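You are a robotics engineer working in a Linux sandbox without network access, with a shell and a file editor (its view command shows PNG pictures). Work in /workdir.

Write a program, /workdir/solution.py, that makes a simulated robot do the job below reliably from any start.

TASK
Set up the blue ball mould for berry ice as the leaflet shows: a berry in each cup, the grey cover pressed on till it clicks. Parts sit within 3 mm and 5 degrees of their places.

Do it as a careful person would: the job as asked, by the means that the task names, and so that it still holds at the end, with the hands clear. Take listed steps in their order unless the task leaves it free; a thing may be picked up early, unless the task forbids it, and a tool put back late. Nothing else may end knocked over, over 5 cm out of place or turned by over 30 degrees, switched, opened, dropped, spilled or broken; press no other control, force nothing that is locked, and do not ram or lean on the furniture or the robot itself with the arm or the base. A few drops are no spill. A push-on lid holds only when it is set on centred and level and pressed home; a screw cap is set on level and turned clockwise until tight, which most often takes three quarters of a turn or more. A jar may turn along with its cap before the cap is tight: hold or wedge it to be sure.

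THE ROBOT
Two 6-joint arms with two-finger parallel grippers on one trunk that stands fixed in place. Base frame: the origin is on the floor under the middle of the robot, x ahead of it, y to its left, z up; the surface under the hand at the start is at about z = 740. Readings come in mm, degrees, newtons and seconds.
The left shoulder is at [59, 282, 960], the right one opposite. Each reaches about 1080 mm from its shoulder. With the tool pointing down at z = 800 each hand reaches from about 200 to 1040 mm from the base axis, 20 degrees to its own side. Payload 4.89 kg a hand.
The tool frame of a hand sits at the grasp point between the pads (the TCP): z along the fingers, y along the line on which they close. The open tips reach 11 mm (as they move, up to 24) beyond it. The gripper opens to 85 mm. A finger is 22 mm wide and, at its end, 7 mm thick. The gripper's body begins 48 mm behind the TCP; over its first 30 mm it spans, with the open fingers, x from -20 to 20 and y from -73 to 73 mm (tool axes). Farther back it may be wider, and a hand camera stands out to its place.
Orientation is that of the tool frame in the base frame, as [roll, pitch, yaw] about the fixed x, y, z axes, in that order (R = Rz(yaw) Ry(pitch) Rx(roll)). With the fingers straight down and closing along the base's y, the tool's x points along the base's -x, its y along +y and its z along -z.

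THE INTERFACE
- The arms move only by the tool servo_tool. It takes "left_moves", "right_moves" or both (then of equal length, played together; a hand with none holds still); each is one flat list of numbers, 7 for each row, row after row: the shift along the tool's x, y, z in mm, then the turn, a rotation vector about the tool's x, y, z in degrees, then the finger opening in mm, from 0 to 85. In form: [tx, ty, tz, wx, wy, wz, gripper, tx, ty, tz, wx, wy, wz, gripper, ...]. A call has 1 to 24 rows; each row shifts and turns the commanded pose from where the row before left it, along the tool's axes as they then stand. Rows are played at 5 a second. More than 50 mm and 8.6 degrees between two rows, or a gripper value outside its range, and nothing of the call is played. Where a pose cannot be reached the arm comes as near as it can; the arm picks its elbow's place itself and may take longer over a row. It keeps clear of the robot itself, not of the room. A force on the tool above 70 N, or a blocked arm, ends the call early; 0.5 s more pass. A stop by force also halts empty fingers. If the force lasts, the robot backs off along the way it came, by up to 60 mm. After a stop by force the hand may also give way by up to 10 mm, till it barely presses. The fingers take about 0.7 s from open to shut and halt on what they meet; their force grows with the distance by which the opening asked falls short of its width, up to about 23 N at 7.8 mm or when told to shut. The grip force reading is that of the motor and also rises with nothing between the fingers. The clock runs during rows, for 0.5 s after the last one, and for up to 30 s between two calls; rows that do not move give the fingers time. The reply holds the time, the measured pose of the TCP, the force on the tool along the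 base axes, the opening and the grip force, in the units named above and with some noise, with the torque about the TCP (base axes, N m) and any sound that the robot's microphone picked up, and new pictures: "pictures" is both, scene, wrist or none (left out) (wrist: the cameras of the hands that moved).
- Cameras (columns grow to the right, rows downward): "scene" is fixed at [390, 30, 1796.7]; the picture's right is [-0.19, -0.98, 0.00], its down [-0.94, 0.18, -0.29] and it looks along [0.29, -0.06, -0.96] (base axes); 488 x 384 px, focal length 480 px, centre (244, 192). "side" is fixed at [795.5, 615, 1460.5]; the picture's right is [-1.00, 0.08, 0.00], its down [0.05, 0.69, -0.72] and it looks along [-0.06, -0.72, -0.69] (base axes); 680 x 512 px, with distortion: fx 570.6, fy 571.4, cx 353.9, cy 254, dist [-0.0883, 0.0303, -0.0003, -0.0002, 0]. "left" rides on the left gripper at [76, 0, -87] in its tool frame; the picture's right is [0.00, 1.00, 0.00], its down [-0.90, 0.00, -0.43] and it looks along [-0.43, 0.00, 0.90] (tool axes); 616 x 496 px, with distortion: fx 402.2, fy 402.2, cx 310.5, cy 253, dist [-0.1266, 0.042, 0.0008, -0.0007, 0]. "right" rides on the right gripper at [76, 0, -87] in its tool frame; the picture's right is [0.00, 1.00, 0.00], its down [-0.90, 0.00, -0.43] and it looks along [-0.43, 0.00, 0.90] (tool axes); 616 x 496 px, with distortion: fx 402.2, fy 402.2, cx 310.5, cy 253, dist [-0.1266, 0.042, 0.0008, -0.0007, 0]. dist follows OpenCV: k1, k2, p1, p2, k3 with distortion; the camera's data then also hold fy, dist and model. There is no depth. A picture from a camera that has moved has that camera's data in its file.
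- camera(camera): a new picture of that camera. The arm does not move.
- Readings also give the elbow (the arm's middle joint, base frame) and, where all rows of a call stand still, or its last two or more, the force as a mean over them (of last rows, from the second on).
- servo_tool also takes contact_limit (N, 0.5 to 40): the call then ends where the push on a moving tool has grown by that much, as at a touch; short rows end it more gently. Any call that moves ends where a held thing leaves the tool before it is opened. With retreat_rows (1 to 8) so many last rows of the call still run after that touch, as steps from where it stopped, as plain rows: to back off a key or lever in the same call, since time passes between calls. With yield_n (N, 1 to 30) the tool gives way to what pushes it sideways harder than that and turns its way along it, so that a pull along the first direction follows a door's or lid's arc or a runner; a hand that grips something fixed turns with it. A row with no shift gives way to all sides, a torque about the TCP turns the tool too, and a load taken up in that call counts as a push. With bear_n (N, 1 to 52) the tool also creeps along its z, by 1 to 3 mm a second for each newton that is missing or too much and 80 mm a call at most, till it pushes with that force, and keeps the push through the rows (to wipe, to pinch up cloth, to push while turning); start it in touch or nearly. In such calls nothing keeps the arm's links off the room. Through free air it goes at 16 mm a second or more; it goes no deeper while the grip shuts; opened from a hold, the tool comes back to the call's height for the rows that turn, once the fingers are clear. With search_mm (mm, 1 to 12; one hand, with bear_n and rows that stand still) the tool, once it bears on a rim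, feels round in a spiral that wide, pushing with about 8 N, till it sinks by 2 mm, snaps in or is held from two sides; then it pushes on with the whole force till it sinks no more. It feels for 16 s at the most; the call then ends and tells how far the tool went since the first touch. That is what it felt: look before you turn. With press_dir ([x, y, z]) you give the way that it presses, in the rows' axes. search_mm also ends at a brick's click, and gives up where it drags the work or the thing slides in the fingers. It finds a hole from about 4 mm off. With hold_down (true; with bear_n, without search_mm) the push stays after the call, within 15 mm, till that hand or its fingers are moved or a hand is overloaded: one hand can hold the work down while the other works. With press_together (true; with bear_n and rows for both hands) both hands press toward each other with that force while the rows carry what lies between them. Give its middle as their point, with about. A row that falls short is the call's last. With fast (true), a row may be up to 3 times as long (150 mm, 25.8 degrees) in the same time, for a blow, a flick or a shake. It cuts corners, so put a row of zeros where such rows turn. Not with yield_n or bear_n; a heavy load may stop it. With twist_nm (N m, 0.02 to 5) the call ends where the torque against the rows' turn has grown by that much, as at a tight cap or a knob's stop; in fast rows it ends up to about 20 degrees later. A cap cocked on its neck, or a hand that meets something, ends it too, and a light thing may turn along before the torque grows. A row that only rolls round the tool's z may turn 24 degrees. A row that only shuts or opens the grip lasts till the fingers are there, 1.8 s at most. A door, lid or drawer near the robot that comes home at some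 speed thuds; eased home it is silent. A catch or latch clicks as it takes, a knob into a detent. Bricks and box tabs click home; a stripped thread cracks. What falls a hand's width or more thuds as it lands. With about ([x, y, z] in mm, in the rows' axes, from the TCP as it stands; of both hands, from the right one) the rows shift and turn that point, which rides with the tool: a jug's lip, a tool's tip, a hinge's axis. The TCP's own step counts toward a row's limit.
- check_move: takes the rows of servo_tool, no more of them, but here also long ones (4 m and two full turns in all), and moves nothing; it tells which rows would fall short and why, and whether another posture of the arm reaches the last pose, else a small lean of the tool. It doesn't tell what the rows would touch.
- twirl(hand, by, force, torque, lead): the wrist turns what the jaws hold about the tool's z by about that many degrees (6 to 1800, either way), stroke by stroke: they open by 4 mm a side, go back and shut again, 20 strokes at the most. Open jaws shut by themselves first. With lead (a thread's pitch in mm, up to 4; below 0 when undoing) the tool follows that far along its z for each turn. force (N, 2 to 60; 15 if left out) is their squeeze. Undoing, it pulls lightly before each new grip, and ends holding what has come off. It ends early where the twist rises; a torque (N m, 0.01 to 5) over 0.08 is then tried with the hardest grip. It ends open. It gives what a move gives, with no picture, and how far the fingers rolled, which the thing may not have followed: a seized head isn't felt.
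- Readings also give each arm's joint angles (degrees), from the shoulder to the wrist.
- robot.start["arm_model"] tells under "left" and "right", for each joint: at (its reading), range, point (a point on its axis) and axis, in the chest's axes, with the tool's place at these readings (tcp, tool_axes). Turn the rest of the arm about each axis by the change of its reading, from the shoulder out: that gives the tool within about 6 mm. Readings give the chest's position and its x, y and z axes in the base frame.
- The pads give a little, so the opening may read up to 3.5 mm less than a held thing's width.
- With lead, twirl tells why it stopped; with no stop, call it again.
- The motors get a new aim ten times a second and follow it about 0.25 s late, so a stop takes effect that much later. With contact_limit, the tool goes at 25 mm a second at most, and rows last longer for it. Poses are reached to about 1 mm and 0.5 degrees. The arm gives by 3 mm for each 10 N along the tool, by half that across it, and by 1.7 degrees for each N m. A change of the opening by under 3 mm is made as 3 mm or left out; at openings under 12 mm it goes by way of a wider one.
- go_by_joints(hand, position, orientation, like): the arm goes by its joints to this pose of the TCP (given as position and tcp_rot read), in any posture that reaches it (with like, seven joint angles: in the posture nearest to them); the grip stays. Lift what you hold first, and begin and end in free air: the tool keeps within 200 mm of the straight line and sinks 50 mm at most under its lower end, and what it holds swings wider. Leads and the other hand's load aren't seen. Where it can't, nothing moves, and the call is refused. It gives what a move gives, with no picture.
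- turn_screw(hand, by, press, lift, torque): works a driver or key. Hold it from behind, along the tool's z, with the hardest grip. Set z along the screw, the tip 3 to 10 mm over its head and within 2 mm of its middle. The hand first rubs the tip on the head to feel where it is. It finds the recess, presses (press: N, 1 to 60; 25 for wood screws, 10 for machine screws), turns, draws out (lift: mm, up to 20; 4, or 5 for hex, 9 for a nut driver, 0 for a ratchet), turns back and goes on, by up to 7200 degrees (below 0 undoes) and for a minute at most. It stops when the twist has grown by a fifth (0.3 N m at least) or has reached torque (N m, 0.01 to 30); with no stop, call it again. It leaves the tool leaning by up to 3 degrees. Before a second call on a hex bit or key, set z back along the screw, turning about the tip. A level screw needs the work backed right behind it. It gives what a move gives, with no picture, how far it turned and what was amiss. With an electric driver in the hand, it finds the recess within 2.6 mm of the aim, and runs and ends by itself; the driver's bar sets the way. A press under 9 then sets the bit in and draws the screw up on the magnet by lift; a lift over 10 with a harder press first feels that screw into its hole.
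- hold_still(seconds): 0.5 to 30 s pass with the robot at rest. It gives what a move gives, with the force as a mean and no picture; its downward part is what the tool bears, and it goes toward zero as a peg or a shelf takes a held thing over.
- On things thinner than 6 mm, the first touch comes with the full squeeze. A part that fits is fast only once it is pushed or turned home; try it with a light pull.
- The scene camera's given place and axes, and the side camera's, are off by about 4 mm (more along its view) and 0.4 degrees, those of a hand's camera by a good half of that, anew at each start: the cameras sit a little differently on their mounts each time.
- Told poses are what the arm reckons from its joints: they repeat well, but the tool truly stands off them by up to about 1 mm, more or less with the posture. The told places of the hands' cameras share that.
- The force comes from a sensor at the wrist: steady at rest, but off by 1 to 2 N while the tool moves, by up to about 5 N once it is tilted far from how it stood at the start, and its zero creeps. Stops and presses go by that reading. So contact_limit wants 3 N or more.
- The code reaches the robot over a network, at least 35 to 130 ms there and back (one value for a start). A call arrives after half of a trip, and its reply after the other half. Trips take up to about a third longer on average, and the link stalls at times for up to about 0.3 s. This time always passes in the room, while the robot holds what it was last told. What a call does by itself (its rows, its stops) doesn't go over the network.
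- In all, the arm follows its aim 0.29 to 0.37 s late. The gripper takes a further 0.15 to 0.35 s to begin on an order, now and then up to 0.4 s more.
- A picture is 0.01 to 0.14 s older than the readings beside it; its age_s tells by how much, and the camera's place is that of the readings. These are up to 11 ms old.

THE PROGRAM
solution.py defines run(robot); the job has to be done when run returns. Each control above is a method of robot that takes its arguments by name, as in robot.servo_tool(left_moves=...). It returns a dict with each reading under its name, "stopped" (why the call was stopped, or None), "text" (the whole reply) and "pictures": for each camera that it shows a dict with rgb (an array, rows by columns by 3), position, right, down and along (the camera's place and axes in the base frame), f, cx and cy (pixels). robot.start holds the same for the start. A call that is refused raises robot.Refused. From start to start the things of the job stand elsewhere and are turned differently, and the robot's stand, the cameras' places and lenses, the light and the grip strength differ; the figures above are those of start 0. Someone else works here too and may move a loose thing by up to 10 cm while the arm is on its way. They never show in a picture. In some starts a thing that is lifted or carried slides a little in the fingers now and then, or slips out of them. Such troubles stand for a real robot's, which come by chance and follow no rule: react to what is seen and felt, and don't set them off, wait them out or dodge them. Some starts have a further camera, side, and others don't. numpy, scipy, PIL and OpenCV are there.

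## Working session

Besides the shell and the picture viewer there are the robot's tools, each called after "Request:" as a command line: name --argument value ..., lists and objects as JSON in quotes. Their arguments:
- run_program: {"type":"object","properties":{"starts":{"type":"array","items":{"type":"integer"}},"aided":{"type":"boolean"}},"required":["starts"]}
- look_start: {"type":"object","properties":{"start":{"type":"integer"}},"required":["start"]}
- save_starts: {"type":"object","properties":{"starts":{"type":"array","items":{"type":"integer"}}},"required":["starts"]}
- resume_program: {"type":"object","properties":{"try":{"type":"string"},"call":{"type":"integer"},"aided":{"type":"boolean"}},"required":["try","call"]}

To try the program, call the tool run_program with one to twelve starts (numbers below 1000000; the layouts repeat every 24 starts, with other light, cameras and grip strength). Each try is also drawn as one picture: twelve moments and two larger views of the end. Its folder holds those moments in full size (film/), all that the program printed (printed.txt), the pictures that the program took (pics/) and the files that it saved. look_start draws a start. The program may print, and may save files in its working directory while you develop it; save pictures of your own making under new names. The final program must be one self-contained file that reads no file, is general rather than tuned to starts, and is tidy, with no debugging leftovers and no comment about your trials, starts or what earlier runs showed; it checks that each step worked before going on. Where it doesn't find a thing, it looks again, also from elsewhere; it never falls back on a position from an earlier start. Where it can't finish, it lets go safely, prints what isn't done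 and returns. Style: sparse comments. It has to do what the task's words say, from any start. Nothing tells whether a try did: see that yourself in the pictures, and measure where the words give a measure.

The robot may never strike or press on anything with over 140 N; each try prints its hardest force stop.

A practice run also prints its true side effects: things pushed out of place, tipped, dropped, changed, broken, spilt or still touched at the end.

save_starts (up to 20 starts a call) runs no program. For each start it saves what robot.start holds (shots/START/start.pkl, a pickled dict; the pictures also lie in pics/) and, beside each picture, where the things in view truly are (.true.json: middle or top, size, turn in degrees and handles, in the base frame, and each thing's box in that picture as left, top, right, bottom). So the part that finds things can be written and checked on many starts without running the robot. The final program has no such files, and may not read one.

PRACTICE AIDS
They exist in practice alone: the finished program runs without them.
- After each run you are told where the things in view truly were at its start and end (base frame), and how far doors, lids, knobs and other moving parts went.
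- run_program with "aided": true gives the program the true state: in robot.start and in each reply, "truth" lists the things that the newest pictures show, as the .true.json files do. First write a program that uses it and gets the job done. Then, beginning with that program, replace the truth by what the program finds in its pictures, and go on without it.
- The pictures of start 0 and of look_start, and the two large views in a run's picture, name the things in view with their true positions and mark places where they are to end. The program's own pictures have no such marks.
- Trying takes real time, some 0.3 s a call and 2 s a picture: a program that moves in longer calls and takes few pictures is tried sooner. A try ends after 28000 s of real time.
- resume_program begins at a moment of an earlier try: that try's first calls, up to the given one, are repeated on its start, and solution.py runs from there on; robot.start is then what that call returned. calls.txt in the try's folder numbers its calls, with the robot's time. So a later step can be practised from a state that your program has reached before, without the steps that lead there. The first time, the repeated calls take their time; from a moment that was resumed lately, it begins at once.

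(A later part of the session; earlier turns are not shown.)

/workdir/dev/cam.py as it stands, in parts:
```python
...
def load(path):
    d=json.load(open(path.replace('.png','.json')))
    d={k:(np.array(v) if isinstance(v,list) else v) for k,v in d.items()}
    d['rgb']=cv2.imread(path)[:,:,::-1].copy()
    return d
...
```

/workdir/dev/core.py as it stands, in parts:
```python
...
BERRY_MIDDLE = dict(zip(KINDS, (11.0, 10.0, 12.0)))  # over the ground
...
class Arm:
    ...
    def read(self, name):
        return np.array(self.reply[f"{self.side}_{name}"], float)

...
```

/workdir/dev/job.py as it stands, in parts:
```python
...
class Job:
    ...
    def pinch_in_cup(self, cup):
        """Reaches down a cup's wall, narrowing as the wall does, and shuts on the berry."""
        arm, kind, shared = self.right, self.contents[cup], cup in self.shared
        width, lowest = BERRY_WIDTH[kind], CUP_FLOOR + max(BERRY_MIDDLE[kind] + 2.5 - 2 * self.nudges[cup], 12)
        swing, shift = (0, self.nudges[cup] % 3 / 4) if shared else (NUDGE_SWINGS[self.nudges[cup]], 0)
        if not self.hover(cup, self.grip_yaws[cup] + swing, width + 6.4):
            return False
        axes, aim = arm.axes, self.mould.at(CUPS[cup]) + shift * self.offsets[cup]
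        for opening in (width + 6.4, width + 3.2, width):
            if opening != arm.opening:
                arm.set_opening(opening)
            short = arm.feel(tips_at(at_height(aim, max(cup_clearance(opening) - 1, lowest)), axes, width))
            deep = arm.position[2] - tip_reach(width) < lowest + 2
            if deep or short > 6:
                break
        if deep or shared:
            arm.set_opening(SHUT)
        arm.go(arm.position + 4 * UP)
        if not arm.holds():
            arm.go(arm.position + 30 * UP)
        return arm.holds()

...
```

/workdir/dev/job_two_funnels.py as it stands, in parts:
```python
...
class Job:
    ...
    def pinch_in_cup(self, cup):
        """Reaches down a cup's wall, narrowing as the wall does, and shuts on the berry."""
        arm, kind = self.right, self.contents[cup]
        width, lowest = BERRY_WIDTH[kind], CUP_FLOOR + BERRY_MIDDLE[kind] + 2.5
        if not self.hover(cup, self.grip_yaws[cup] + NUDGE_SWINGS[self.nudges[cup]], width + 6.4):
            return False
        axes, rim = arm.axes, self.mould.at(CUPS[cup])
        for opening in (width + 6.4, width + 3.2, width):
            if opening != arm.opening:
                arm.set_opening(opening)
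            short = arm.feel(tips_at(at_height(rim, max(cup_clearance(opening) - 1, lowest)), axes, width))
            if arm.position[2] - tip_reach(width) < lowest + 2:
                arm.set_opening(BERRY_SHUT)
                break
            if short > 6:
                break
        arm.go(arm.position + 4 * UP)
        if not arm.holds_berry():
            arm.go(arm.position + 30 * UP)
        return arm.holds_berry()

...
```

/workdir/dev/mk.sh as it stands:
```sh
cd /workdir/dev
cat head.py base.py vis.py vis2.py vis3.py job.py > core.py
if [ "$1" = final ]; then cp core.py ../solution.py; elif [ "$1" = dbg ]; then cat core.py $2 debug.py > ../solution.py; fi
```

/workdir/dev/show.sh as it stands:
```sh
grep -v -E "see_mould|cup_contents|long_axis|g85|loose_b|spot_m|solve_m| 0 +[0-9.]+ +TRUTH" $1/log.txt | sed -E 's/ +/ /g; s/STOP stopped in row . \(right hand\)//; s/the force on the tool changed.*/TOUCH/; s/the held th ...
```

View /tmp/a.png

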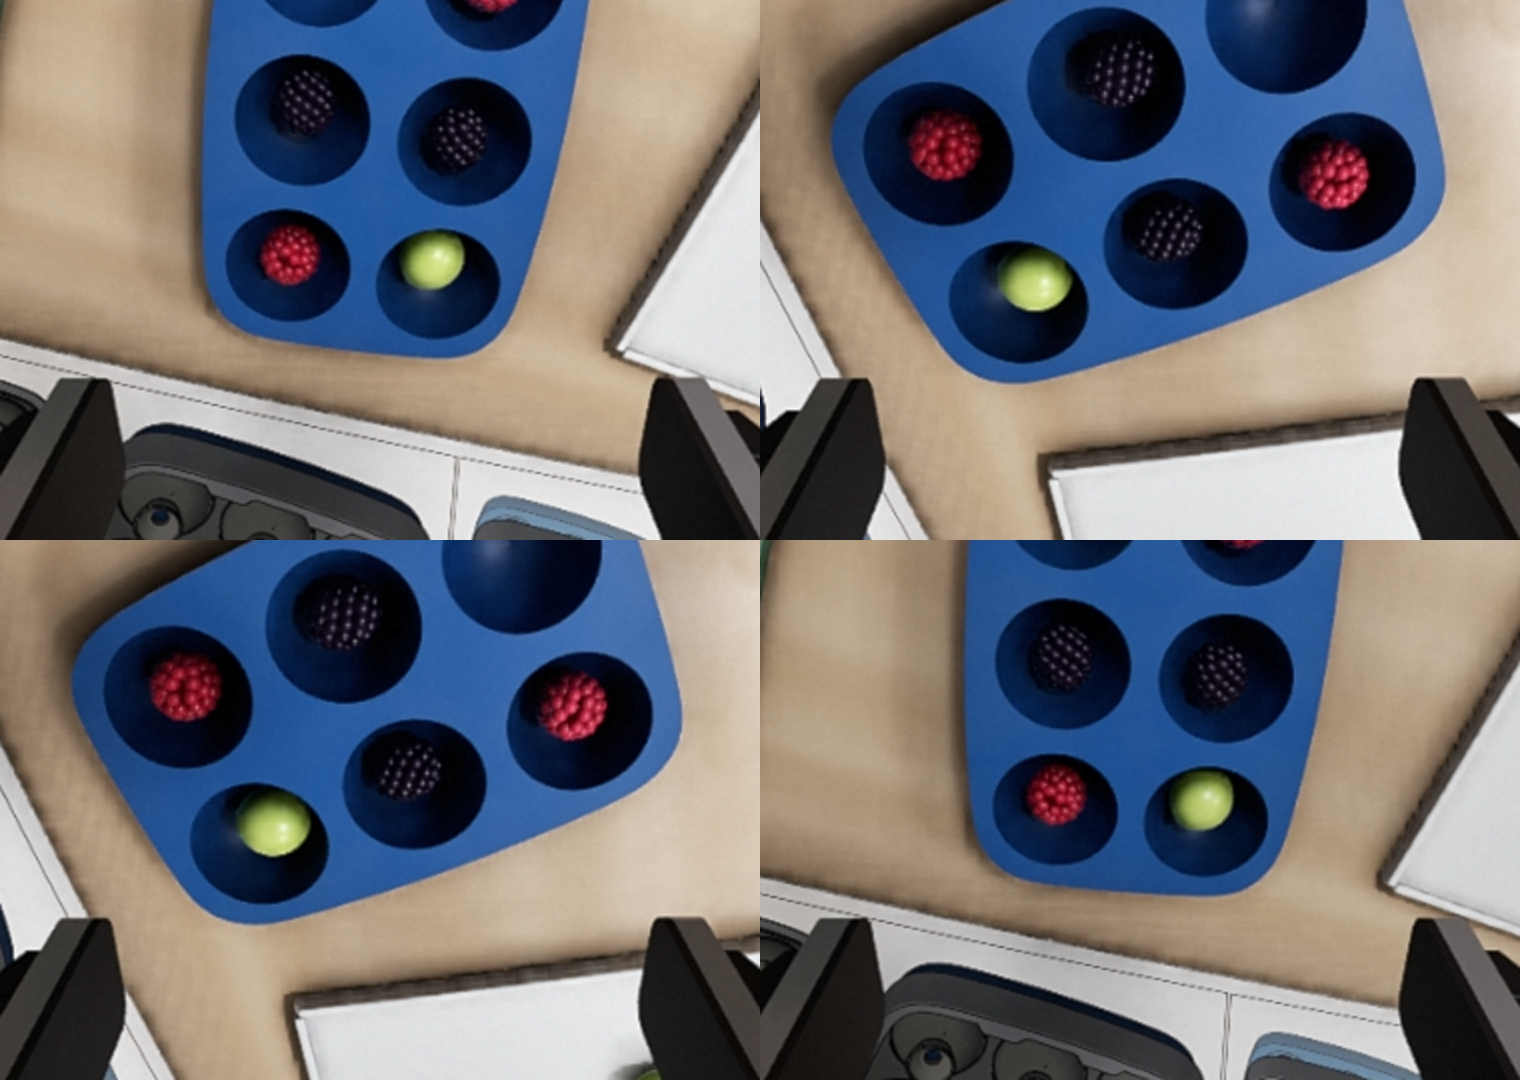

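```bash
cd /workdir && python3 - <<'E'
p='/workdir/dev/job.py'; s=open(p).read()
s=s.replace('''CUP_FLOOR + max(BERRY_MIDDLE[kind] + 2.5 - 2 * self.nudges[cup], 12)''','''CUP_FLOOR + BERRY_MIDDLE[kind] + 2.5''')
open(p,'w').write(s)
E
sh dev/mk.sh dbg
```

```text
(no output)
```

Request:
run_program --starts '[7,8,9,10,11,12]' --aided true

```text
start 7: the program ran to its end; ended at 588 s after 316 calls; force stops 0; side effects: none; picture: runs/036_start7/film.png
truly, at the start (base frame, mm): blue ball mould middle [882.0, -92.0, 753.0], turned -164.0 degrees; frozen raspberry middle [785.0, 305.0, 759.0], turned 127.0 degrees; frozen raspberry middle [742.0, 282.0, 759.0], turned 132.0 degrees; frozen blackberry middle [845.0, 210.0, 758.0], turned -114.0 degrees; frozen blackberry middle [809.0, 144.0, 758.0], turned 136.0 degrees; frozen gooseberry middle [876.0, 167.0, 760.0], turned 22.0 degrees; frozen gooseberry middle [978.0, 250.0, 752.0], turned -57.0 degrees; grey dome cover middle [811.0, -395.0, 767.0], turned -162.0 degrees; white berry board middle [828.0, 209.0, 745.0], turned -89.0 degrees; green cover board middle [814.0, -349.0, 745.0], turned -75.0 degrees
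truly, at the end (base frame, mm): blue ball mould middle [885.0, -92.0, 753.0], turned -165.0 degrees; frozen raspberry middle [944.0, -104.0, 755.0], turned 91.0 degrees; frozen raspberry middle [827.0, -80.0, 755.0], turned 106.0 degrees; frozen blackberry middle [892.0, -118.0, 753.0], turned -75.0 degrees; frozen blackberry middle [880.0, -66.0, 753.0], turned 100.0 degrees; frozen gooseberry middle [931.0, -53.0, 756.0], turned 6.0 degrees; frozen gooseberry middle [841.0, -133.0, 756.0], turned -86.0 degrees; grey dome cover middle [885.0, -92.0, 780.0], turned -165.0 degrees
The cover has clicked on. Each cup holds its berry, at most 1.6 mm off its middle.
nudges [0, 0, 0, 0, 0, 0] events 265:LEFTg30 308:HEARD snap 309:LEFTg30

start 8: the program ran to its end; ended at 386 s after 219 calls; force stops 0; side effects: none; picture: runs/036_start8/film.png
truly, at the start (base frame, mm): blue ball mould middle [747.0, -133.0, 753.0], turned 160.0 degrees; frozen raspberry middle [762.0, 30.0, 759.0], turned -71.0 degrees; frozen raspberry middle [771.0, 182.0, 759.0], turned 137.0 degrees; frozen blackberry middle [903.0, 160.0, 750.0], turned -47.0 degrees; frozen blackberry middle [695.0, 16.0, 758.0], turned 48.0 degrees; frozen gooseberry middle [731.0, 72.0, 760.0], turned 89.0 degrees; frozen gooseberry middle [929.0, 66.0, 752.0], turned 16.0 degrees; grey dome cover middle [766.0, -393.0, 767.0], turned -119.0 degrees; white berry board middle [784.0, 120.0, 745.0], turned -86.0 degrees
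truly, at the end (base frame, mm): blue ball mould middle [749.0, -138.0, 753.0], turned 159.0 degrees; frozen raspberry middle [710.0, -95.0, 755.0], turned -82.0 degrees; frozen raspberry middle [789.0, -182.0, 755.0], turned 115.0 degrees; frozen blackberry middle [740.0, -163.0, 754.0], turned -92.0 degrees; frozen blackberry middle [759.0, -114.0, 753.0], turned 97.0 degrees; frozen gooseberry middle [807.0, -133.0, 756.0], turned 82.0 degrees; frozen gooseberry middle [691.0, -144.0, 756.0], turned 2.0 degrees; grey dome cover middle [749.0, -138.0, 780.0], turned 159.0 degrees; green cover board middle [766.0, -393.0, 745.0], turned -119.0 degrees
The cover has clicked on. Each cup holds its berry, at most 1.4 mm off its middle.
nudges [0, 1, 0, 0, 0, 0] events 211:HEARD snap 212:LEFTg30

start 9: the program ran to its end; ended at 448 s after 233 calls; force stops 0; side effects: none; picture: runs/036_start9/film.png
truly, at the start (base frame, mm): blue ball mould middle [711.0, -108.0, 753.0], turned 98.0 degrees; frozen raspberry middle [834.0, 104.0, 759.0], turned -89.0 degrees; frozen raspberry middle [802.0, 185.0, 759.0], turned -84.0 degrees; frozen blackberry middle [691.0, 246.0, 758.0], turned 22.0 degrees; frozen blackberry middle [665.0, 126.0, 758.0], turned 133.0 degrees; frozen gooseberry middle [771.0, 258.0, 760.0], turned -145.0 degrees; frozen gooseberry middle [611.0, 138.0, 752.0], turned 44.0 degrees; grey dome cover middle [764.0, -444.0, 767.0], turned 21.0 degrees; green cover board middle [760.0, -412.0, 745.0], turned -71.0 degrees; white berry board middle [745.0, 150.0, 745.0], turned -90.0 degrees
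truly, at the end (base frame, mm): blue ball mould middle [711.0, -105.0, 753.0], turned 98.0 degrees; frozen raspberry middle [729.0, -48.0, 755.0], turned -94.0 degrees; frozen raspberry middle [693.0, -161.0, 755.0], turned -105.0 degrees; frozen blackberry middle [685.0, -108.0, 753.0], turned -75.0 degrees; frozen blackberry middle [738.0, -100.0, 753.0], turned 101.0 degrees; frozen gooseberry middle [677.0, -58.0, 756.0], turned -159.0 degrees; frozen gooseberry middle [745.0, -153.0, 756.0], turned 29.0 degrees; grey dome cover middle [711.0, -105.0, 780.0], turned 98.0 degrees; green cover board middle [760.0, -412.0, 745.0], turned -71.0 degrees
The cover has clicked on. Each cup holds its berry, at most 1.8 mm off its middle.
nudges [0, 0, 0, 1, 0, 0] events 225:HEARD snap

start 10: the program ran to its end; ended at 479 s after 282 calls; force stops 0; side effects: none; picture: runs/036_start10/film.png
truly, at the start (base frame, mm): blue ball mould middle [731.0, -71.0, 753.0], turned -167.0 degrees; frozen raspberry middle [688.0, 186.0, 759.0], turned 94.0 degrees; frozen raspberry middle [826.0, 281.0, 759.0], turned -56.0 degrees; frozen blackberry middle [848.0, 228.0, 758.0], turned 149.0 degrees; frozen blackberry middle [611.0, 296.0, 750.0], turned -84.0 degrees; frozen gooseberry middle [611.0, 143.0, 752.0], turned 1.0 degrees; frozen gooseberry middle [867.0, 291.0, 760.0], turned -141.0 degrees; grey dome cover middle [712.0, -329.0, 767.0], turned -164.0 degrees; white berry board middle [765.0, 194.0, 745.0], turned -93.0 degrees; green cover board middle [708.0, -384.0, 745.0], turned -75.0 degrees; berry ice leaflet middle [1003.0, -148.0, 873.0], turned -92.0 degrees
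truly, at the end (base frame, mm): blue ball mould middle [733.0, -82.0, 753.0], turned -167.0 degrees; frozen raspberry middle [677.0, -69.0, 755.0], turned 84.0 degrees; frozen raspberry middle [790.0, -96.0, 755.0], turned -86.0 degrees; frozen blackberry middle [728.0, -58.0, 754.0], turned 101.0 degrees; frozen blackberry middle [739.0, -108.0, 753.0], turned -82.0 degrees; frozen gooseberry middle [778.0, -45.0, 756.0], turned -17.0 degrees; frozen gooseberry middle [687.0, -120.0, 756.0], turned -165.0 degrees; grey dome cover middle [733.0, -82.0, 780.0], turned -167.0 degrees; green cover board middle [708.0, -384.0, 745.0], turned -75.0 degrees
The cover has clicked on. Each cup holds its berry, at most 1.3 mm off its middle.
nudges [1, 1, 0, 0, 3, 0] events 129:LEFTg12 274:HEARD snap 275:LEFTg30

start 11: the program ran to its end; ended at 432 s after 239 calls; force stops 0; side effects: none; picture: runs/036_start11/film.png
truly, at the start (base frame, mm): blue ball mould middle [789.0, -116.0, 753.0], turned -67.0 degrees; frozen raspberry middle [773.0, 153.0, 759.0], turned 93.0 degrees; frozen raspberry middle [681.0, 143.0, 759.0], turned -142.0 degrees; frozen blackberry middle [877.0, 89.0, 758.0], turned 91.0 degrees; frozen blackberry middle [805.0, 241.0, 758.0], turned 63.0 degrees; frozen gooseberry middle [687.0, 72.0, 760.0], turned 38.0 degrees; frozen gooseberry middle [814.0, 133.0, 760.0], turned -20.0 degrees; grey dome cover middle [790.0, -383.0, 767.0], turned -71.0 degrees; green cover board middle [790.0, -383.0, 745.0], turned -71.0 degrees; white berry board middle [779.0, 154.0, 745.0], turned -90.0 degrees
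truly, at the end (base frame, mm): blue ball mould middle [788.0, -115.0, 753.0], turned -67.0 degrees; frozen raspberry middle [793.0, -55.0, 755.0], turned 93.0 degrees; frozen raspberry middle [784.0, -174.0, 755.0], turned -171.0 degrees; frozen blackberry middle [813.0, -104.0, 754.0], turned 101.0 degrees; frozen blackberry middle [765.0, -124.0, 753.0], turned 105.0 degrees; frozen gooseberry middle [834.0, -153.0, 756.0], turned 10.0 degrees; frozen gooseberry middle [743.0, -75.0, 756.0], turned -17.0 degrees; grey dome cover middle [789.0, -115.0, 780.0], turned -67.0 degrees
The cover has clicked on. Each cup holds its berry, at most 1.8 mm off its middle.
nudges [0, 0, 0, 0, 1, 0] events 231:HEARD snap

start 12: the program ran to its end; ended at 636 s after 358 calls; force stops 0; side effects: none; picture: runs/036_start12/film.png
truly, at the start (base frame, mm): blue ball mould middle [879.0, -118.0, 753.0], turned -14.0 degrees; frozen raspberry middle [849.0, 255.0, 759.0], turned -163.0 degrees; frozen raspberry middle [740.0, 347.0, 750.0], turned 156.0 degrees; frozen blackberry middle [974.0, 170.0, 750.0], turned -72.0 degrees; frozen blackberry middle [823.0, 305.0, 758.0], turned -30.0 degrees; frozen gooseberry middle [912.0, 114.0, 760.0], turned 98.0 degrees; frozen gooseberry middle [751.0, 237.0, 760.0], turned 107.0 degrees; grey dome cover middle [811.0, -366.0, 767.0], turned -68.0 degrees; green cover board middle [810.0, -366.0, 745.0], turned -68.0 degrees
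truly, at the end (base frame, mm): blue ball mould middle [880.0, -120.0, 753.0], turned -15.0 degrees; frozen raspberry middle [835.0, -80.0, 755.0], turned 170.0 degrees; frozen raspberry middle [924.0, -159.0, 754.0], turned 2.0 degrees; frozen blackberry middle [886.0, -95.0, 753.0], turned -82.0 degrees; frozen blackberry middle [872.0, -146.0, 754.0], turned -85.0 degrees; frozen gooseberry middle [938.0, -108.0, 756.0], turned 84.0 degrees; frozen gooseberry middle [822.0, -131.0, 756.0], turned 83.0 degrees; grey dome cover middle [880.0, -120.0, 780.0], turned -15.0 degrees
The cover has clicked on. Each cup holds its berry, at most 1.3 mm off its middle.
nudges [1, 0, 1, 0, 0, 5] events 130:LEFTg12 144:LEFTg12 350:HEARD snap 351:LEFTg30
```

```bash
cd /workdir && sh dev/show.sh runs/036_start7 | awk '$1>=232' | cut -c1-170 | head -100
```

```text
232 445.4 spot_cover(V232,[ 811.9 -395.1 784. ],220,P([883.4 -91.8 765. ],15.0,[0. 0.])) -> P([ 813.9 -396.1 784. ],18.0,[0. 0.])
232 445.4 fit_cover(V232,P([ 813.9 -396.1 784. ],18.0,[0. 0.])) -> P([ 812.2 -395.1 787. ],18.1,[-0. 0.5])
232 445.4 cover_is_seated(,V232) -> False
234 449.1 fit_cover(V234,P([ 812.2 -395.1 787. ],18.1,[-0. 0.5])) -> P([ 812.2 -395.3 786.9],18.2,[0.4 0.6])
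235 451.7 . r n1 g36 [ 804.2 -369.8 821.3] w35.6 gf0 F[ 0.4 0.5 -0.1]
236 453.6 . r n6 g36 [ 804. -369.8 800.9] w35.6 gf0 F[0.3 0.6 0.1]
236 453.6 feel(right,[ 803.9 -370. 800.7]) -> 0.32
237 455.6 . r n3 g12 [ 803.9 -369.8 800.9] w21.6 gf24 F[0.5 0.4 0.1] HELD [ 1.2 -27.1 33. ] t0
238 458.6 TRUTH grey dome cover [882.0, -91.0, 804.0] yaw -165.0 tilt 0
238 458.6 . r n11 g12 [875.5 -65.4 837.1] w21.6 gf24 F[ 0.4 0.4 -0.6] HELD [ 0.3 -26.5 33. ] t0
239 459.6 . r n1 g12 [875.8 -65.8 837. ] w21.6 gf23 F[ 0.6 0.4 -0.9] HELD [ 0.8 -27. 32.9] t0 pic
239 459.6 fit_cover(V239,P([882.9 -91.6 822.8],15.4,[0. 0.])) -> P([883. -91.1 822.8],15.6,[-0.2 0.6])
239 459.6 berries_show(V239,P([883.4 -91.8 765. ],15.0,[0. 0.])) -> True
240 461.6 TRUTH grey dome cover [883.0, -93.0, 798.0] yaw -165.0 tilt 0
240 461.6 . r n1 g12 [876.8 -66.7 831.4] w21.6 gf23 F[ 0.2 0.1 -0.9] HELD [ 0.6 -27. 33.4] t0
241 463.3 TRUTH grey dome cover [882.0, -93.0, 785.0] yaw -165.0 tilt 0
241 463.3 . r n5 g12 [876.2 -66.7 818. ] w21.6 gf23 F[ 0.5 -0.1 0.6] HELD [ 0.9 -27. 33. ] t0 : TOUCH
241 463.3 feel(right,[876.5 -66.4 812.7]) -> 5.29
242 465.1 . r n3 g36 [876.2 -66.7 817.9] w36.1 gf0 F[0.3 0.2 0.1]
243 466.2 . r n2 g36 [875.7 -66.3 867.8] w35.6 gf0 F[ 0.2 0.2 -0.3]
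245 469.4 spot_cover(V245,[883.4 -91.8 784. ],220,P([883.4 -91.8 765. ],15.0,[0. 0.])) -> P([1061.4 -94.8 784. ],40.0,[0. 0.])
245 469.4 fit_cover(V245,P([1061.4 -94.8 784. ],40.0,[0. 0.])) -> None
245 469.4 spot_cover(V245,[883.4 -91.8 801.5],220,None) -> P([884.4 -92.8 801.5],14.0,[0. 0.])
245 469.4 fit_cover(V245,P([884.4 -92.8 801.5],14.0,[0. 0.])) -> P([883.9 -92.6 802.5],13.4,[0. 0.1])
247 473.5 spot_cover(V247,[883.9 -92.6 784. ],220,P([883.4 -91.8 765. ],15.0,[0. 0.])) -> P([1046.9 -17.6 784. ],50.0,[0. 0.])
247 473.5 fit_cover(V247,P([1046.9 -17.6 784. ],50.0,[0. 0.])) -> None
247 473.5 spot_cover(V247,[883.9 -92.6 801.5],220,None) -> P([883.9 -92.6 801.5],14.0,[0. 0.])
247 473.5 fit_cover(V247,P([883.9 -92.6 801.5],14.0,[0. 0.])) -> P([883.5 -93.1 804.2],13.8,[0.5 2.1])
247 473.5 berries_show(V247,P([883.4 -91.8 765. ],15.0,[0. 0.])) -> True
247 473.5 cover_is_seated(,V247) -> True
248 477.4 . r n2 g30 [883.5 -92.6 840.2] w30.4 gf0 F[0.4 0.5 0.1]
249 479.2 . r n6 g30 [883.9 -93.9 826.5] w30.4 gf0 F[0.4 0.3 1.1] : TOUCH
249 479.2 feel(right,[883.5 -93.1 819.7]) -> 6.81
250 480.2 . r n1 g30 [883.9 -93.9 826.5] w30.4 gf0 F[-0.3 -0.4 3.7]
251 481.1 . r n1 g30 [883.9 -93.5 826.2] w30.8 gf1 F[-1.5 -0.1 8.4]
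252 482.1 . r n1 g30 [884. -92.6 826. ] w31.3 gf2 F[-2.5 0.6 11.4]
253 483.0 . r n1 g30 [884. -92.3 825.8] w32.0 gf2 F[-2.6 1.1 15.1]
254 484.0 TRUTH grey dome cover [884.0, -92.0, 783.0] yaw -166.0 tilt 2
254 484.0 . r n1 g30 [884.1 -92.2 825.6] w32.0 gf3 F[-2.5 2. 20. ]
255 485.8 . r n1 g30 [884.3 -92.3 825.6] w32.0 gf5 F[-3.2 1.6 23.6]
256 486.8 . r n1 g30 [884.3 -92.2 825.5] w32.4 gf5 F[-3.5 1.6 26.2]
257 487.7 . r n1 g30 [884.5 -91.9 825. ] w33.6 gf8 F[-3.9 1.5 31. ]
258 488.6 . r n1 g30 [884.6 -91.6 824.8] w34.0 gf10 F[-4.9 1.2 35.1]
259 489.7 TRUTH frozen raspberry [827.0, -80.0, 754.0] yaw 106.0 tilt 0
259 489.7 . r n1 g30 [884.8 -91.7 824.8] w34.5 gf9 F[-4. 2.3 38.7]
260 490.6 . r n1 g30 [885.2 -91.7 824.6] w34.5 gf10 F[-5.9 1.1 41.4]
261 491.6 . r n1 g30 [885.3 -91.7 824.5] w34.7 gf11 F[-5.3 2.6 46.8]
262 492.5 . r n1 g30 [885.3 -91.6 824.4] w35.2 gf12 F[-3.2 2.6 49.9]
263 493.6 TRUTH blue ball mould [885.0, -92.0, 753.0] yaw -165.0 tilt 0
263 493.6 . r n1 g30 [885.5 -91.4 824.1] w36.1 gf13 F[-3.7 3. 54.2]
264 494.5 . r n1 g30 [885.5 -91.2 824. ] w36.3 gf14 F[-5.2 2.6 57.9]
265 498.2 . r n18 g30 [885.5 -93.6 826.5] w29.7 gf0 F[ 0.3 -0.1 1.4] STOP stopped in row 14 (right hand): LEFT
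266 499.5 . r n2 g30 [883.1 -93.3 874.7] w29.7 gf0 F[ 0.3 0.3 -0.5]
266 499.5 press_cover() -> False
267 500.6 . r n2 g30 [878.9 -67.3 848.9] w29.7 gf0 F[ 1.1 0.7 -0.2]
268 501.6 . r n1 g30 [878.8 -67.3 848.5] w29.7 gf0 F[ 0.5 0.3 -0.1] pic
268 501.6 fit_cover(V268,P([883.5 -93.1 804.2],13.8,[0.5 2.1])) -> P([885.4 -93.2 802.5],14.0,[1.8 1.6])
269 504.2 . r n1 g36 [879.2 -67.3 836.2] w35.6 gf0 F[ 0.3 0.4 -0.1]
270 505.9 . r n5 g36 [878.7 -67.3 816. ] w35.6 gf0 F[0.5 0.3 0.1]
270 505.9 feel(right,[879. -67.4 816.3]) -> 0.40
271 507.7 . r n3 g12 [878.7 -67.3 816.1] w21.6 gf23 F[0.4 0.7 0.3] HELD [ 0.1 -26.4 33.1] t2
272 510.6 TRUTH grey dome cover [812.0, -395.0, 804.0] yaw -162.0 tilt 2
272 510.6 . r n11 g12 [ 803.8 -370.1 837.2] w21.6 gf24 F[ 0.1 0.6 -1.4] HELD [ -0. -26.3 33.2] t2
273 511.6 . r n1 g12 [ 803.8 -369.9 836.9] w21.6 gf24 F[ 0.3 0.7 -1.7] HELD [ 0. -26.5 32.9] t2 pic
273 511.6 fit_cover(V273,P([ 812.4 -395.2 823.2],18.2,[0. 0.])) -> P([ 811.8 -394.6 823.6],18.3,[0.4 0.1])
274 513.5 TRUTH grey dome cover [812.0, -395.0, 782.0] yaw -162.0 tilt 2
274 513.5 . r n1 g12 [ 804.4 -370. 814.9] w21.6 gf23 F[ 1. 0.3 -1. ] HELD [ 0.3 -26.2 32.9] t2
275 515.4 . r n5 g12 [ 804.3 -370.6 800.5] w21.6 gf24 F[ 0.3 0.2 -1. ] HELD [ 0.4 -26.6 32.5] t0 : TOUCH
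275 515.4 feel(right,[ 804.3 -370.4 797.3]) -> 3.22
276 517.1 . r n3 g36 [ 804.3 -370.5 801.7] w35.6 gf0 F[ 0.5 0.4 -0.4]
277 518.3 . r n2 g36 [ 804.3 -370.7 851.3] w35.6 gf0 F[ 0.2 0.5 -1. ]
279 521.6 INSPECT | 0r [0.4 0.9] T[0.4 0.1]t0 | 1b [0.4 1. ] T[ 0.9 -0.7]t99 | 2g [1.6 0.4] T[ 0.4 -0.5]t0 | 3g [ 0.1 -0.5] T[ 0.6 -1.5]t0 | 4b [0. 0.4] T[ 0.1 -1.3]t99 |
281 525.1 spot_cover(V281,[ 812.2 -395.1 784. ],220,P([885.6 -92.4 765. ],15.1,[0. 0.])) -> P([ 813.2 -396.1 784. ],18.0,[0. 0.])
281 525.1 fit_cover(V281,P([ 813.2 -396.1 784. ],18.0,[0. 0.])) -> P([ 812.4 -395.5 789.7],17.7,[-0.3 0.9])
283 528.3 spot_cover(V283,[ 812.4 -395.5 784. ],220,P([885.6 -92.4 765. ],15.1,[0. 0.])) -> P([ 813.4 -396.5 784. ],18.0,[0. 0.])
283 528.3 fit_cover(V283,P([ 813.4 -396.5 784. ],18.0,[0. 0.])) -> P([ 812.1 -395.5 788.5],18.1,[-0.2 1.1])
283 528.3 cover_is_seated(,V283) -> False
285 532.0 fit_cover(V285,P([ 812.1 -395.5 788.5],18.1,[-0.2 1.1])) -> P([ 811.7 -395.8 788.2],17.8,[0.2 0.9])
286 534.6 . r n1 g36 [ 803.2 -370. 821.8] w36.3 gf0 F[ 0.1 0.3 -0.3]
287 536.4 . r n5 g36 [ 804. -371.2 802.2] w36.3 gf0 F[ 0.1 -0.1 -0.1]
287 536.4 feel(right,[ 803.6 -370.4 802. ]) -> 0.92
288 538.1 . r n3 g12 [ 803.9 -371.1 802.2] w21.6 gf24 F[0. 0.3 0.7] HELD [ 0.3 -27.1 34.2] t0
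289 541.2 TRUTH grey dome cover [886.0, -93.0, 802.0] yaw -165.0 tilt 0
289 541.2 . r n11 g12 [878.9 -66.7 836.8] w21.6 gf24 F[-0.1 0.4 -1.8] HELD [ 0. -27.4 34.7] t0
290 542.2 . r n1 g12 [879. -66.9 837.2] w21.6 gf24 F[ 0.2 0.2 -1.5] HELD [ 0.1 -27.1 34.1] t0 pic
290 542.2 fit_cover(V290,P([885.7 -91.9 823.1],15.2,[0. 0.])) -> P([886.8 -92.4 822. ],15.0,[-0.7 1.4])
290 542.2 berries_show(V290,P([885.6 -92.4 765. ],15.1,[0. 0.])) -> True
291 544.0 . r n1 g12 [877.8 -67.5 831.9] w21.6 gf24 F[ 0.3 0.5 -1.2] HELD [ 0.7 -26.4 34.8] t0
292 545.9 . r n5 g12 [877.1 -66.4 816.2] w21.6 gf24 F[0.5 0.4 0.5] HELD [ -0. -26.6 34.1] t0 : TOUCH
292 545.9 feel(right,[877.7 -66.9 813.7]) -> 2.60
293 547.9 . r n3 g36 [877.6 -66.5 816.3] w36.1 gf0 F[ 0.3 0.5 -0.4]
294 549.0 . r n2 g36 [877.4 -66.3 866.1] w36.1 gf0 F[ 0.3 0.5 -0.7]
296 552.0 spot_cover(V296,[885.6 -92.4 784. ],220,P([885.6 -92.4 765. ],15.1,[0. 0.])) -> P([1061.6 -95.4 784. ],40.0,[0. 0.])
296 552.0 fit_cover(V296,P([1061.6 -95.4 784. ],40.0,[0. 0.])) -> None
296 552.0 spot_cover(V296,[885.6 -92.4 801.5],220,None) -> P([885.6 -92.4 801.5],14.0,[0. 0.])
296 552.0 fit_cover(V296,P([885.6 -92.4 801.5],14.0,[0. 0.])) -> P([886.3 -92.1 799.6],14.6,[-1.7 -0.6])
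298 556.3 spot_cover(V298,[886.3 -92.1 784. ],220,P([885.6 -92.4 765. ],15.1,[0. 0.])) -> P([1046.3 -18.1 784. ],50.0,[0. 0.])
298 556.3 fit_cover(V298,P([1046.3 -18.1 784. ],50.0,[0. 0.])) -> None
298 556.3 spot_cover(V298,[886.3 -92.1 801.5],220,None) -> P([885.3 -92.1 801.5],14.0,[0. 0.])
298 556.3 fit_cover(V298,P([885.3 -92.1 801.5],14.0,[0. 0.])) -> P([885.7 -92. 801.3],14.5,[-1.3 1.4])
```

```bash
cd /workdir && for s in 10 12; do echo == $s; sh dev/show.sh runs/036_start$s | grep -E "INSPECT|pinch|roll|TRUTH blue|fetch|pick" | cut -c1-190; done
```

```text
== 10
 15 30.5 INSPECT
 25 48.0 pick(,right,[688.5 184.8 780.8],A(35,0)) -> True
 25 48.0 fetch(,raspberry,0) -> True
 33 59.8 INSPECT | 0r [-1.8 0.3] T[-1.1 -1. ]t0
 45 83.1 pick(,left,[824.4 279.8 778.8],A(-0,0)) -> True
 59 111.3 pick(,right,[746.6 155.2 780.8],A(31,0)) -> True
 59 111.3 fetch(,raspberry,5) -> True
 67 123.7 INSPECT | 0r [-1.9 0.2] T[-1.1 0. ]t0 | 5r [-0. -0.2] T[-0.9 -1. ]t0
 81 151.7 pick(,left,[845.7 226.8 777.8],A(-4,0)) -> True
 95 177.8 pick(,right,[747.9 154.8 781.9],A(59,0)) -> True
 95 177.8 fetch(,blackberry,1) -> True
 99 185.1 TRUTH blue ball mould [732.0, -74.0, 753.0] yaw -167.0 tilt 0
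103 190.5 INSPECT | 0r [-1.8 0.4] T[-1.1 0. ]t0 | 1b [-1.4 -0.4] T[-0. -1.]t82 | 5r [-0.1 -0. ] T[ 0.1 -0. ]t0
111 205.8 pick(,right,[610.5 294.4 773.9],A(8,0)) -> True
111 205.8 fetch(,blackberry,4) -> True
119 219.1 INSPECT | 0r [-1.8 0.6] T[-1.1 0. ]t0 | 1b [-1.2 0.1] T[-1. -1.]t82 | 4b [-1.2 1.7] T[-1. 2.]t99 | 5r [-0.1 0. ] T[-0.9 -0. ]t0
128 231.5 pinch_in_cup(,4) -> True
135 240.7 INSPECT | 0r [-1.9 0.7] T[-1.1 0. ]t0 | 1b [-1.3 0.2] T[-1. -1.]t82 | 4b [-1.2 1.9] T[-2. 1.]t99 | 5r [-0.3 -0. ] T[-0.9 -1. ]t0
144 252.9 pinch_in_cup(,4) -> False
146 255.3 INSPECT | 0r [-1.9 0.8] T[-1.1 0. ]t0 | 1b [-1.4 0.4] T[-1. -1.]t82 | 4b [-1.8 1.4] T[-2. 1.]t99 | 5r [-0.1 0.2] T[-0.9 -1. ]t0
155 268.7 pinch_in_cup(,0) -> True
158 272.0 TRUTH blue ball mould [732.0, -77.0, 753.0] yaw -167.0 tilt 0
162 277.4 INSPECT | 0r [1.1 0.4] T[ 1.9 -1. ]t0 | 1b [-1.7 0.1] T[-1. -1.]t82 | 4b [-1.8 1.5] T[-2. 1.]t99 | 5r [-0.2 0.1] T[-0.9 -0. ]t0
169 287.5 pinch_in_cup(,4) -> True
176 296.7 INSPECT | 0r [1.1 0.5] T[1.9 0. ]t0 | 1b [-1.8 0.5] T[-1. -1.]t82 | 4b [-0.1 -0.5] T[ 0. -1.]t99 | 5r [-0.1 0.2] T[-0.9 -1. ]t0
184 309.4 pick(,right,[611.6 141.6 773.8],A(36,0)) -> True
184 309.4 fetch(,gooseberry,2) -> True
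188 316.0 TRUTH blue ball mould [733.0, -80.0, 753.0] yaw -168.0 tilt 0
192 321.6 INSPECT | 0r [1. 0.5] T[1.7 0. ]t0 | 1b [-2. 0.7] T[-0.5 -0.1]t82 | 2g [-0.1 0.5] T[-0.6 -0.1]t0 | 4b [ 0.6 -0.6] T[ 0.5 -0.9]t99 | 5r [-0.2 0.1] T[-0.7 1. ]t0
201 334.7 pinch_in_cup(,1) -> True
208 343.9 INSPECT | 0r [1. 0.6] T[1.7 0. ]t0 | 1b [ 0.8 -0.7] T[ 1.5 -2.1]t82 | 2g [-0.2 0.5] T[-0.6 -0.1]t0 | 4b [-0.2 -0.1] T[0.5 0.1]t99 | 5r [-0.1 0.6] T[-0.7 1. ]t0
222 372.4 pick(,left,[866. 290.1 779.8],A(0,0)) -> True
236 399.2 pick(,right,[751.6 154.8 781.8],A(31,0)) -> True
236 399.2 fetch(,gooseberry,3) -> True
244 412.1 INSPECT | 0r [1. 0.5] T[ 1.9 -1. ]t0 | 1b [ 1.2 -0.6] T[ 2. -2.]t82 | 2g [-0.2 0.5] T[-0.9 -1. ]t0 | 3g [-0.3 0.7] T[ 0.9 -0. ]t0 | 4b [-0. 0.3] T[ 0. -1.]t99 | 5r [-0.1 0.7] T[ 0.
260 442.1 TRUTH blue ball mould [732.0, -83.0, 753.0] yaw -167.0 tilt 0
== 12
 15 29.2 INSPECT
 27 51.7 pick(,left,[847.4 253.1 778.8],A(-2,0)) -> True
 41 78.6 pick(,right,[762.9 117.4 780.8],A(29,0)) -> True
 41 78.6 fetch(,raspberry,0) -> True
 49 91.4 INSPECT | 0r [-0.1 2.3] T[0.3 2.2]t0
 56 102.4 pinch_in_cup(,0) -> True
 63 112.9 INSPECT | 0r [-1.1 0.4] T[-0.7 -0.8]t0
 75 136.7 pick(,left,[739.1 344.6 770.8],A(-75,0)) -> True
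 89 163.4 pick(,right,[757.9 118.4 780.8],A(29,0)) -> True
 89 163.4 fetch(,raspberry,5) -> True
 98 176.6 INSPECT | 0r [-1.2 0.4] T[-0.7 -0.8]t0 | 5r [ 0.9 -2.2] T[ 0.7 -3.2]t101
106 188.6 pinch_in_cup(,5) -> False
108 192.3 INSPECT | 0r [-0.7 0.4] T[ 0.3 -0.8]t0 | 5r [5.6 1. ] T[ 4.7 -0.2]t49
115 202.4 pinch_in_cup(,5) -> True
122 211.8 INSPECT | 0r [-0.9 0.9] T[-0.4 0.5]t0 | 5r [1.2 4.9] T[1.4 4.5]t49
129 222.8 pinch_in_cup(,5) -> True
136 233.9 INSPECT | 0r [-0.8 0.8] T[-0.4 0.5]t0 | 5r [-3.1 5.5] T[-4.6 5.5]t81
144 246.3 pinch_in_cup(,5) -> False
147 251.3 INSPECT | 0r [-0.8 0.9] T[-0.4 -0.5]t0 | 5r [1.7 6.5] T[1.4 6.5]t82
156 264.3 pinch_in_cup(,5) -> True
163 273.7 INSPECT | 0r [-0.9 0.9] T[-0.4 0.5]t0 | 5r [0.4 1.1] T[0.4 1.5]t82
175 299.0 pick(,left,[969.6 168. 769.5],A(-7,9)) -> True
189 325.7 pick(,right,[763. 117.3 781.9],A(16,0)) -> True
189 325.7 fetch(,blackberry,1) -> True
197 338.4 INSPECT | 0r [-0.9 1. ] T[-0.4 0.5]t0 | 1b [-0.9 0.9] T[-0.9 0.3]t99 | 5r [0.4 1.2] T[0.4 0.5]t82
209 361.0 pick(,left,[821.3 302. 777.8],A(1,0)) -> True
223 388.0 pick(,right,[766. 119.9 781.9],A(47,0)) -> True
223 388.0 fetch(,blackberry,4) -> True
231 400.4 INSPECT | 0r [-0.8 0.8] T[0.6 0.5]t0 | 1b [-0.6 0.7] T[ 0.1 -0.7]t99 | 4b [-0.8 -0.2] T[-0.1 -0.3]t82 | 5r [0.6 1.2] T[0.4 0.5]t82
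243 424.2 pick(,left,[910.4 112.1 779.8],A(-11,0)) -> True
257 452.1 pick(,right,[760.9 116.1 781.7],A(29,6)) -> True
257 452.1 fetch(,gooseberry,2) -> True
265 464.8 INSPECT | 0r [-0.8 0.8] T[0.6 0.5]t0 | 1b [-0.8 0.9] T[ 0.1 -0.7]t99 | 2g [2.1 0.8] T[ 1.6 -0.9]t0 | 4b [-0.8 -0.2] T[-0.1 -0.3]t82 | 5r [0.6 1. ] T[0.4 0.5]t82
272 474.9 pinch_in_cup(,2) -> True
279 483.6 INSPECT | 0r [-0.8 0.9] T[0.6 0.5]t0 | 1b [-0.9 0.8] T[ 0.1 -0.7]t99 | 2g [0.4 1.1] T[0.6 0.1]t0 | 4b [-0.9 -0.2] T[-0.1 -0.3]t82 | 5r [0.6 1.2] T[0.4 0.5]t82
291 507.4 pick(,left,[749.7 234.8 779.8],A(-4,0)) -> True
305 536.4 pick(,right,[762.6 116.3 781.8],A(29,0)) -> True
305 536.4 fetch(,gooseberry,3) -> True
313 548.6 INSPECT | 0r [-0.6 1. ] T[0.6 0.5]t0 | 1b [-0.6 0.6] T[ 0.1 -0.7]t99 | 2g [0.3 1.1] T[-0.4 0.1]t0 | 3g [0.3 1.2] T[1.4 0.9]t0 | 4b [-0.9 -0.1] T[-0.1 -0.3]t82 | 5r [0.5 1. ] T[0.4 
```

Request:
run_program --starts '[13,14,15,16,17,18]' --aided true

```text
start 13: the program ran to its end; ended at 422 s after 229 calls; force stops 0; side effects: none; picture: runs/037_start13/film.png
truly, at the start (base frame, mm): blue ball mould middle [857.0, -115.0, 753.0], turned 171.0 degrees; frozen raspberry middle [768.0, 176.0, 759.0], turned -79.0 degrees; frozen raspberry middle [929.0, 83.0, 751.0], turned -13.0 degrees; frozen blackberry middle [877.0, 228.0, 758.0], turned 134.0 degrees; frozen blackberry middle [662.0, 30.0, 750.0], turned 135.0 degrees; frozen gooseberry middle [713.0, 48.0, 760.0], turned -83.0 degrees; frozen gooseberry middle [752.0, 249.0, 760.0], turned -136.0 degrees; grey dome cover middle [816.0, -422.0, 767.0], turned -103.0 degrees; green cover board middle [816.0, -422.0, 745.0], turned -103.0 degrees; white berry board middle [795.0, 150.0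, 745.0], turned -90.0 degrees
truly, at the end (base frame, mm): blue ball mould middle [858.0, -115.0, 753.0], turned 171.0 degrees; frozen raspberry middle [907.0, -149.0, 755.0], turned -99.0 degrees; frozen raspberry middle [810.0, -82.0, 755.0], turned -38.0 degrees; frozen blackberry middle [854.0, -141.0, 753.0], turned 103.0 degrees; frozen blackberry middle [862.0, -90.0, 753.0], turned 104.0 degrees; frozen gooseberry middle [914.0, -97.0, 756.0], turned -96.0 degrees; frozen gooseberry middle [801.0, -131.0, 756.0], turned -167.0 degrees; grey dome cover middle [858.0, -115.0, 780.0], turned 171.0 degrees
The cover has clicked on. Each cup holds its berry, at most 1.6 mm off its middle.
nudges [0, 1, 0, 0, 0, 0] events 102:LEFTg12 221:HEARD snap

start 14: the program ran to its end; ended at 386 s after 217 calls; force stops 0; side effects: none; picture: runs/037_start14/film.png
truly, at the start (base frame, mm): blue ball mould middle [676.0, -149.0, 753.0], turned -139.0 degrees; frozen raspberry middle [687.0, 134.0, 759.0], turned 107.0 degrees; frozen raspberry middle [820.0, 149.0, 759.0], turned -149.0 degrees; frozen blackberry middle [641.0, 132.0, 758.0], turned -62.0 degrees; frozen blackberry middle [777.0, 65.0, 758.0], turned 166.0 degrees; frozen gooseberry middle [681.0, 20.0, 752.0], turned -176.0 degrees; frozen gooseberry middle [771.0, 258.0, 760.0], turned -162.0 degrees; grey dome cover middle [756.0, -427.0, 767.0], turned -99.0 degrees; white berry board middle [736.0, 166.0, 745.0], turned -86.0 degrees; green cover board middle [756.0, -427.0, 745.0], turned -99.0 degrees
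truly, at the end (base frame, mm): blue ball mould middle [675.0, -145.0, 753.0], turned -138.0 degrees; frozen raspberry middle [732.0, -130.0, 755.0], turned 86.0 degrees; frozen raspberry middle [618.0, -162.0, 755.0], turned -164.0 degrees; frozen blackberry middle [693.0, -165.0, 754.0], turned -77.0 degrees; frozen blackberry middle [657.0, -125.0, 753.0], turned 98.0 degrees; frozen gooseberry middle [696.0, -90.0, 756.0], turned 175.0 degrees; frozen gooseberry middle [654.0, -201.0, 756.0], turned 164.0 degrees; grey dome cover middle [675.0, -145.0, 780.0], turned 42.0 degrees; green cover board middle [756.0, -427.0, 745.0], turned -99.0 degrees
The cover has clicked on. Each cup holds its berry, at most 1.5 mm off its middle.
nudges [1, 1, 0, 0, 0, 0] events 209:HEARD snap

start 15: the program ran to its end; ended at 455 s after 240 calls; force stops 0; side effects: none; picture: runs/037_start15/film.png
truly, at the start (base frame, mm): blue ball mould middle [828.0, -56.0, 753.0], turned -172.0 degrees; frozen raspberry middle [703.0, 91.0, 759.0], turned 98.0 degrees; frozen raspberry middle [723.0, 301.0, 759.0], turned 46.0 degrees; frozen blackberry middle [724.0, 241.0, 758.0], turned -179.0 degrees; frozen blackberry middle [894.0, 268.0, 758.0], turned -125.0 degrees; frozen gooseberry middle [794.0, 322.0, 752.0], turned -125.0 degrees; frozen gooseberry middle [741.0, 83.0, 760.0], turned 174.0 degrees; grey dome cover middle [804.0, -293.0, 767.0], turned -113.0 degrees; white berry board middle [800.0, 185.0, 745.0], turned -96.0 degrees; green cover board middle [810.0, -314.0, 745.0], turned -95.0 degrees
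truly, at the end (base frame, mm): blue ball mould middle [829.0, -56.0, 753.0], turned -172.0 degrees; frozen raspberry middle [773.0, -38.0, 755.0], turned 105.0 degrees; frozen raspberry middle [885.0, -75.0, 755.0], turned 14.0 degrees; frozen blackberry middle [826.0, -32.0, 753.0], turned 100.0 degrees; frozen blackberry middle [832.0, -84.0, 753.0], turned -74.0 degrees; frozen gooseberry middle [781.0, -91.0, 756.0], turned 123.0 degrees; frozen gooseberry middle [879.0, -23.0, 756.0], turned 161.0 degrees; grey dome cover middle [829.0, -57.0, 780.0], turned -172.0 degrees
The cover has clicked on. Each cup holds its berry, at most 1.6 mm off its middle.
nudges [0, 1, 0, 0, 0, 0] events 232:HEARD snap

start 16: the program ran to its end; ended at 533 s after 284 calls; force stops 0; side effects: none; picture: runs/037_start16/film.png
truly, at the start (base frame, mm): blue ball mould middle [909.0, -167.0, 753.0], turned 132.0 degrees; frozen raspberry middle [883.0, 85.0, 759.0], turned -130.0 degrees; frozen raspberry middle [710.0, 3.0, 751.0], turned 96.0 degrees; frozen blackberry middle [980.0, 87.0, 750.0], turned 157.0 degrees; frozen blackberry middle [769.0, 46.0, 758.0], turned 49.0 degrees; frozen gooseberry middle [789.0, 207.0, 760.0], turned 158.0 degrees; frozen gooseberry middle [929.0, 103.0, 760.0], turned 41.0 degrees; grey dome cover middle [852.0, -510.0, 767.0], turned 15.0 degrees; white berry board middle [845.0, 100.0, 745.0], turned -90.0 degrees
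truly, at the end (base frame, mm): blue ball mould middle [910.0, -165.0, 753.0], turned 133.0 degrees; frozen raspberry middle [927.0, -222.0, 755.0], turned -147.0 degrees; frozen raspberry middle [894.0, -108.0, 755.0], turned 90.0 degrees; frozen blackberry middle [893.0, -184.0, 753.0], turned 90.0 degrees; frozen blackberry middle [929.0, -149.0, 754.0], turned -113.0 degrees; frozen gooseberry middle [854.0, -144.0, 756.0], turned 130.0 degrees; frozen gooseberry middle [967.0, -186.0, 756.0], turned 17.0 degrees; grey dome cover middle [910.0, -165.0, 780.0], turned -46.0 degrees
The cover has clicked on. Each cup holds its berry, at most 1.8 mm off its middle.
nudges [0, 4, 0, 0, 0, 0] events 75:LEFTg12 276:HEARD snap

start 17: the program ran to its end; ended at 353 s after 189 calls; force stops 0; side effects: none; picture: runs/037_start17/film.png
truly, at the start (base frame, mm): blue ball mould middle [803.0, -213.0, 753.0], turned -102.0 degrees; frozen raspberry middle [786.0, -21.0, 759.0], turned -137.0 degrees; frozen raspberry middle [919.0, 43.0, 751.0], turned 59.0 degrees; frozen blackberry middle [695.0, 30.0, 758.0], turned -57.0 degrees; frozen blackberry middle [673.0, 160.0, 758.0], turned 141.0 degrees; frozen gooseberry middle [849.0, 135.0, 760.0], turned 88.0 degrees; frozen gooseberry middle [673.0, 75.0, 760.0], turned 162.0 degrees; grey dome cover middle [820.0, -527.0, 767.0], turned -78.0 degrees; green cover board middle [819.0, -527.0, 745.0], turned -78.0 degrees; white berry board middle [759.0, 78.0, 745.0], turned -83.0 degrees; berry ice leaflet middle [1065.0, -220.0, 873.0], turned -90.0 degrees
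truly, at the end (base frame, mm): blue ball mould middle [802.0, -217.0, 753.0], turned -102.0 degrees; frozen raspberry middle [765.0, -263.0, 755.0], turned -152.0 degrees; frozen raspberry middle [838.0, -172.0, 755.0], turned 43.0 degrees; frozen blackberry middle [775.0, -211.0, 753.0], turned -82.0 degrees; frozen blackberry middle [829.0, -223.0, 753.0], turned 92.0 degrees; frozen gooseberry middle [817.0, -275.0, 756.0], turned 58.0 degrees; frozen gooseberry middle [788.0, -160.0, 756.0], turned 148.0 degrees; grey dome cover middle [802.0, -217.0, 780.0], turned 78.0 degrees
The cover has clicked on. Each cup holds its berry, at most 1.5 mm off its middle.
nudges [0, 0, 0, 0, 0, 0] events 181:HEARD snap

start 18: the program ran to its end; ended at 388 s after 218 calls; force stops 0; side effects: none; picture: runs/037_start18/film.png
truly, at the start (base frame, mm): blue ball mould middle [743.0, -217.0, 753.0], turned 165.0 degrees; frozen raspberry middle [610.0, -76.0, 751.0], turned -21.0 degrees; frozen raspberry middle [828.0, 103.0, 759.0], turned -45.0 degrees; frozen blackberry middle [673.0, 75.0, 758.0], turned -178.0 degrees; frozen blackberry middle [824.0, -97.0, 750.0], turned 132.0 degrees; frozen gooseberry middle [639.0, 193.0, 751.0], turned -8.0 degrees; frozen gooseberry middle [650.0, -31.0, 760.0], turned 7.0 degrees; grey dome cover middle [743.0, -501.0, 767.0], turned 105.0 degrees; green cover board middle [729.0, -489.0, 745.0], turned -63.0 degrees; white berry board middle [745.0, 50.0, 745.0], turned -90.0 degrees
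truly, at the end (base frame, mm): blue ball mould middle [741.0, -219.0, 753.0], turned 164.0 degrees; frozen raspberry middle [698.0, -178.0, 755.0], turned -27.0 degrees; frozen raspberry middle [783.0, -260.0, 755.0], turned -68.0 degrees; frozen blackberry middle [735.0, -245.0, 753.0], turned 84.0 degrees; frozen blackberry middle [748.0, -194.0, 753.0], turned 102.0 degrees; frozen gooseberry middle [683.0, -229.0, 754.0], turned -25.0 degrees; frozen gooseberry middle [800.0, -208.0, 756.0], turned -9.0 degrees; grey dome cover middle [741.0, -219.0, 780.0], turned 164.0 degrees; green cover board middle [729.0, -489.0, 745.0], turned -63.0 degrees
The cover has clicked on. Each cup holds its berry, at most 1.2 mm off its middle.
nudges [0, 0, 0, 3, 0, 0] events 138:LEFTg12 148:LEFTg12 181:LEFTg12 210:HEARD snap
```

```bash
cd /workdir && python3 - <<'E'
import json,glob
for s in range(24):
    seen={}
    for f in glob.glob(f'shots/{s}/pics/*.true.json'):
        for t in json.load(open(f)):
            if 'frozen' in t['name']: seen[tuple(t['centre'])]=(t['name'][7],t['tilt'])
    odd=[v for v in seen.values() if (v[0]=='b')!=(v[1]>45)]
    if odd or len(seen)!=6: print(s,len(seen),odd)
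E
```

```text
Traceback (most recent call last):
  File "<stdin>", line 6, in <module>
TypeError: string indices must be integers, not 'str'
```

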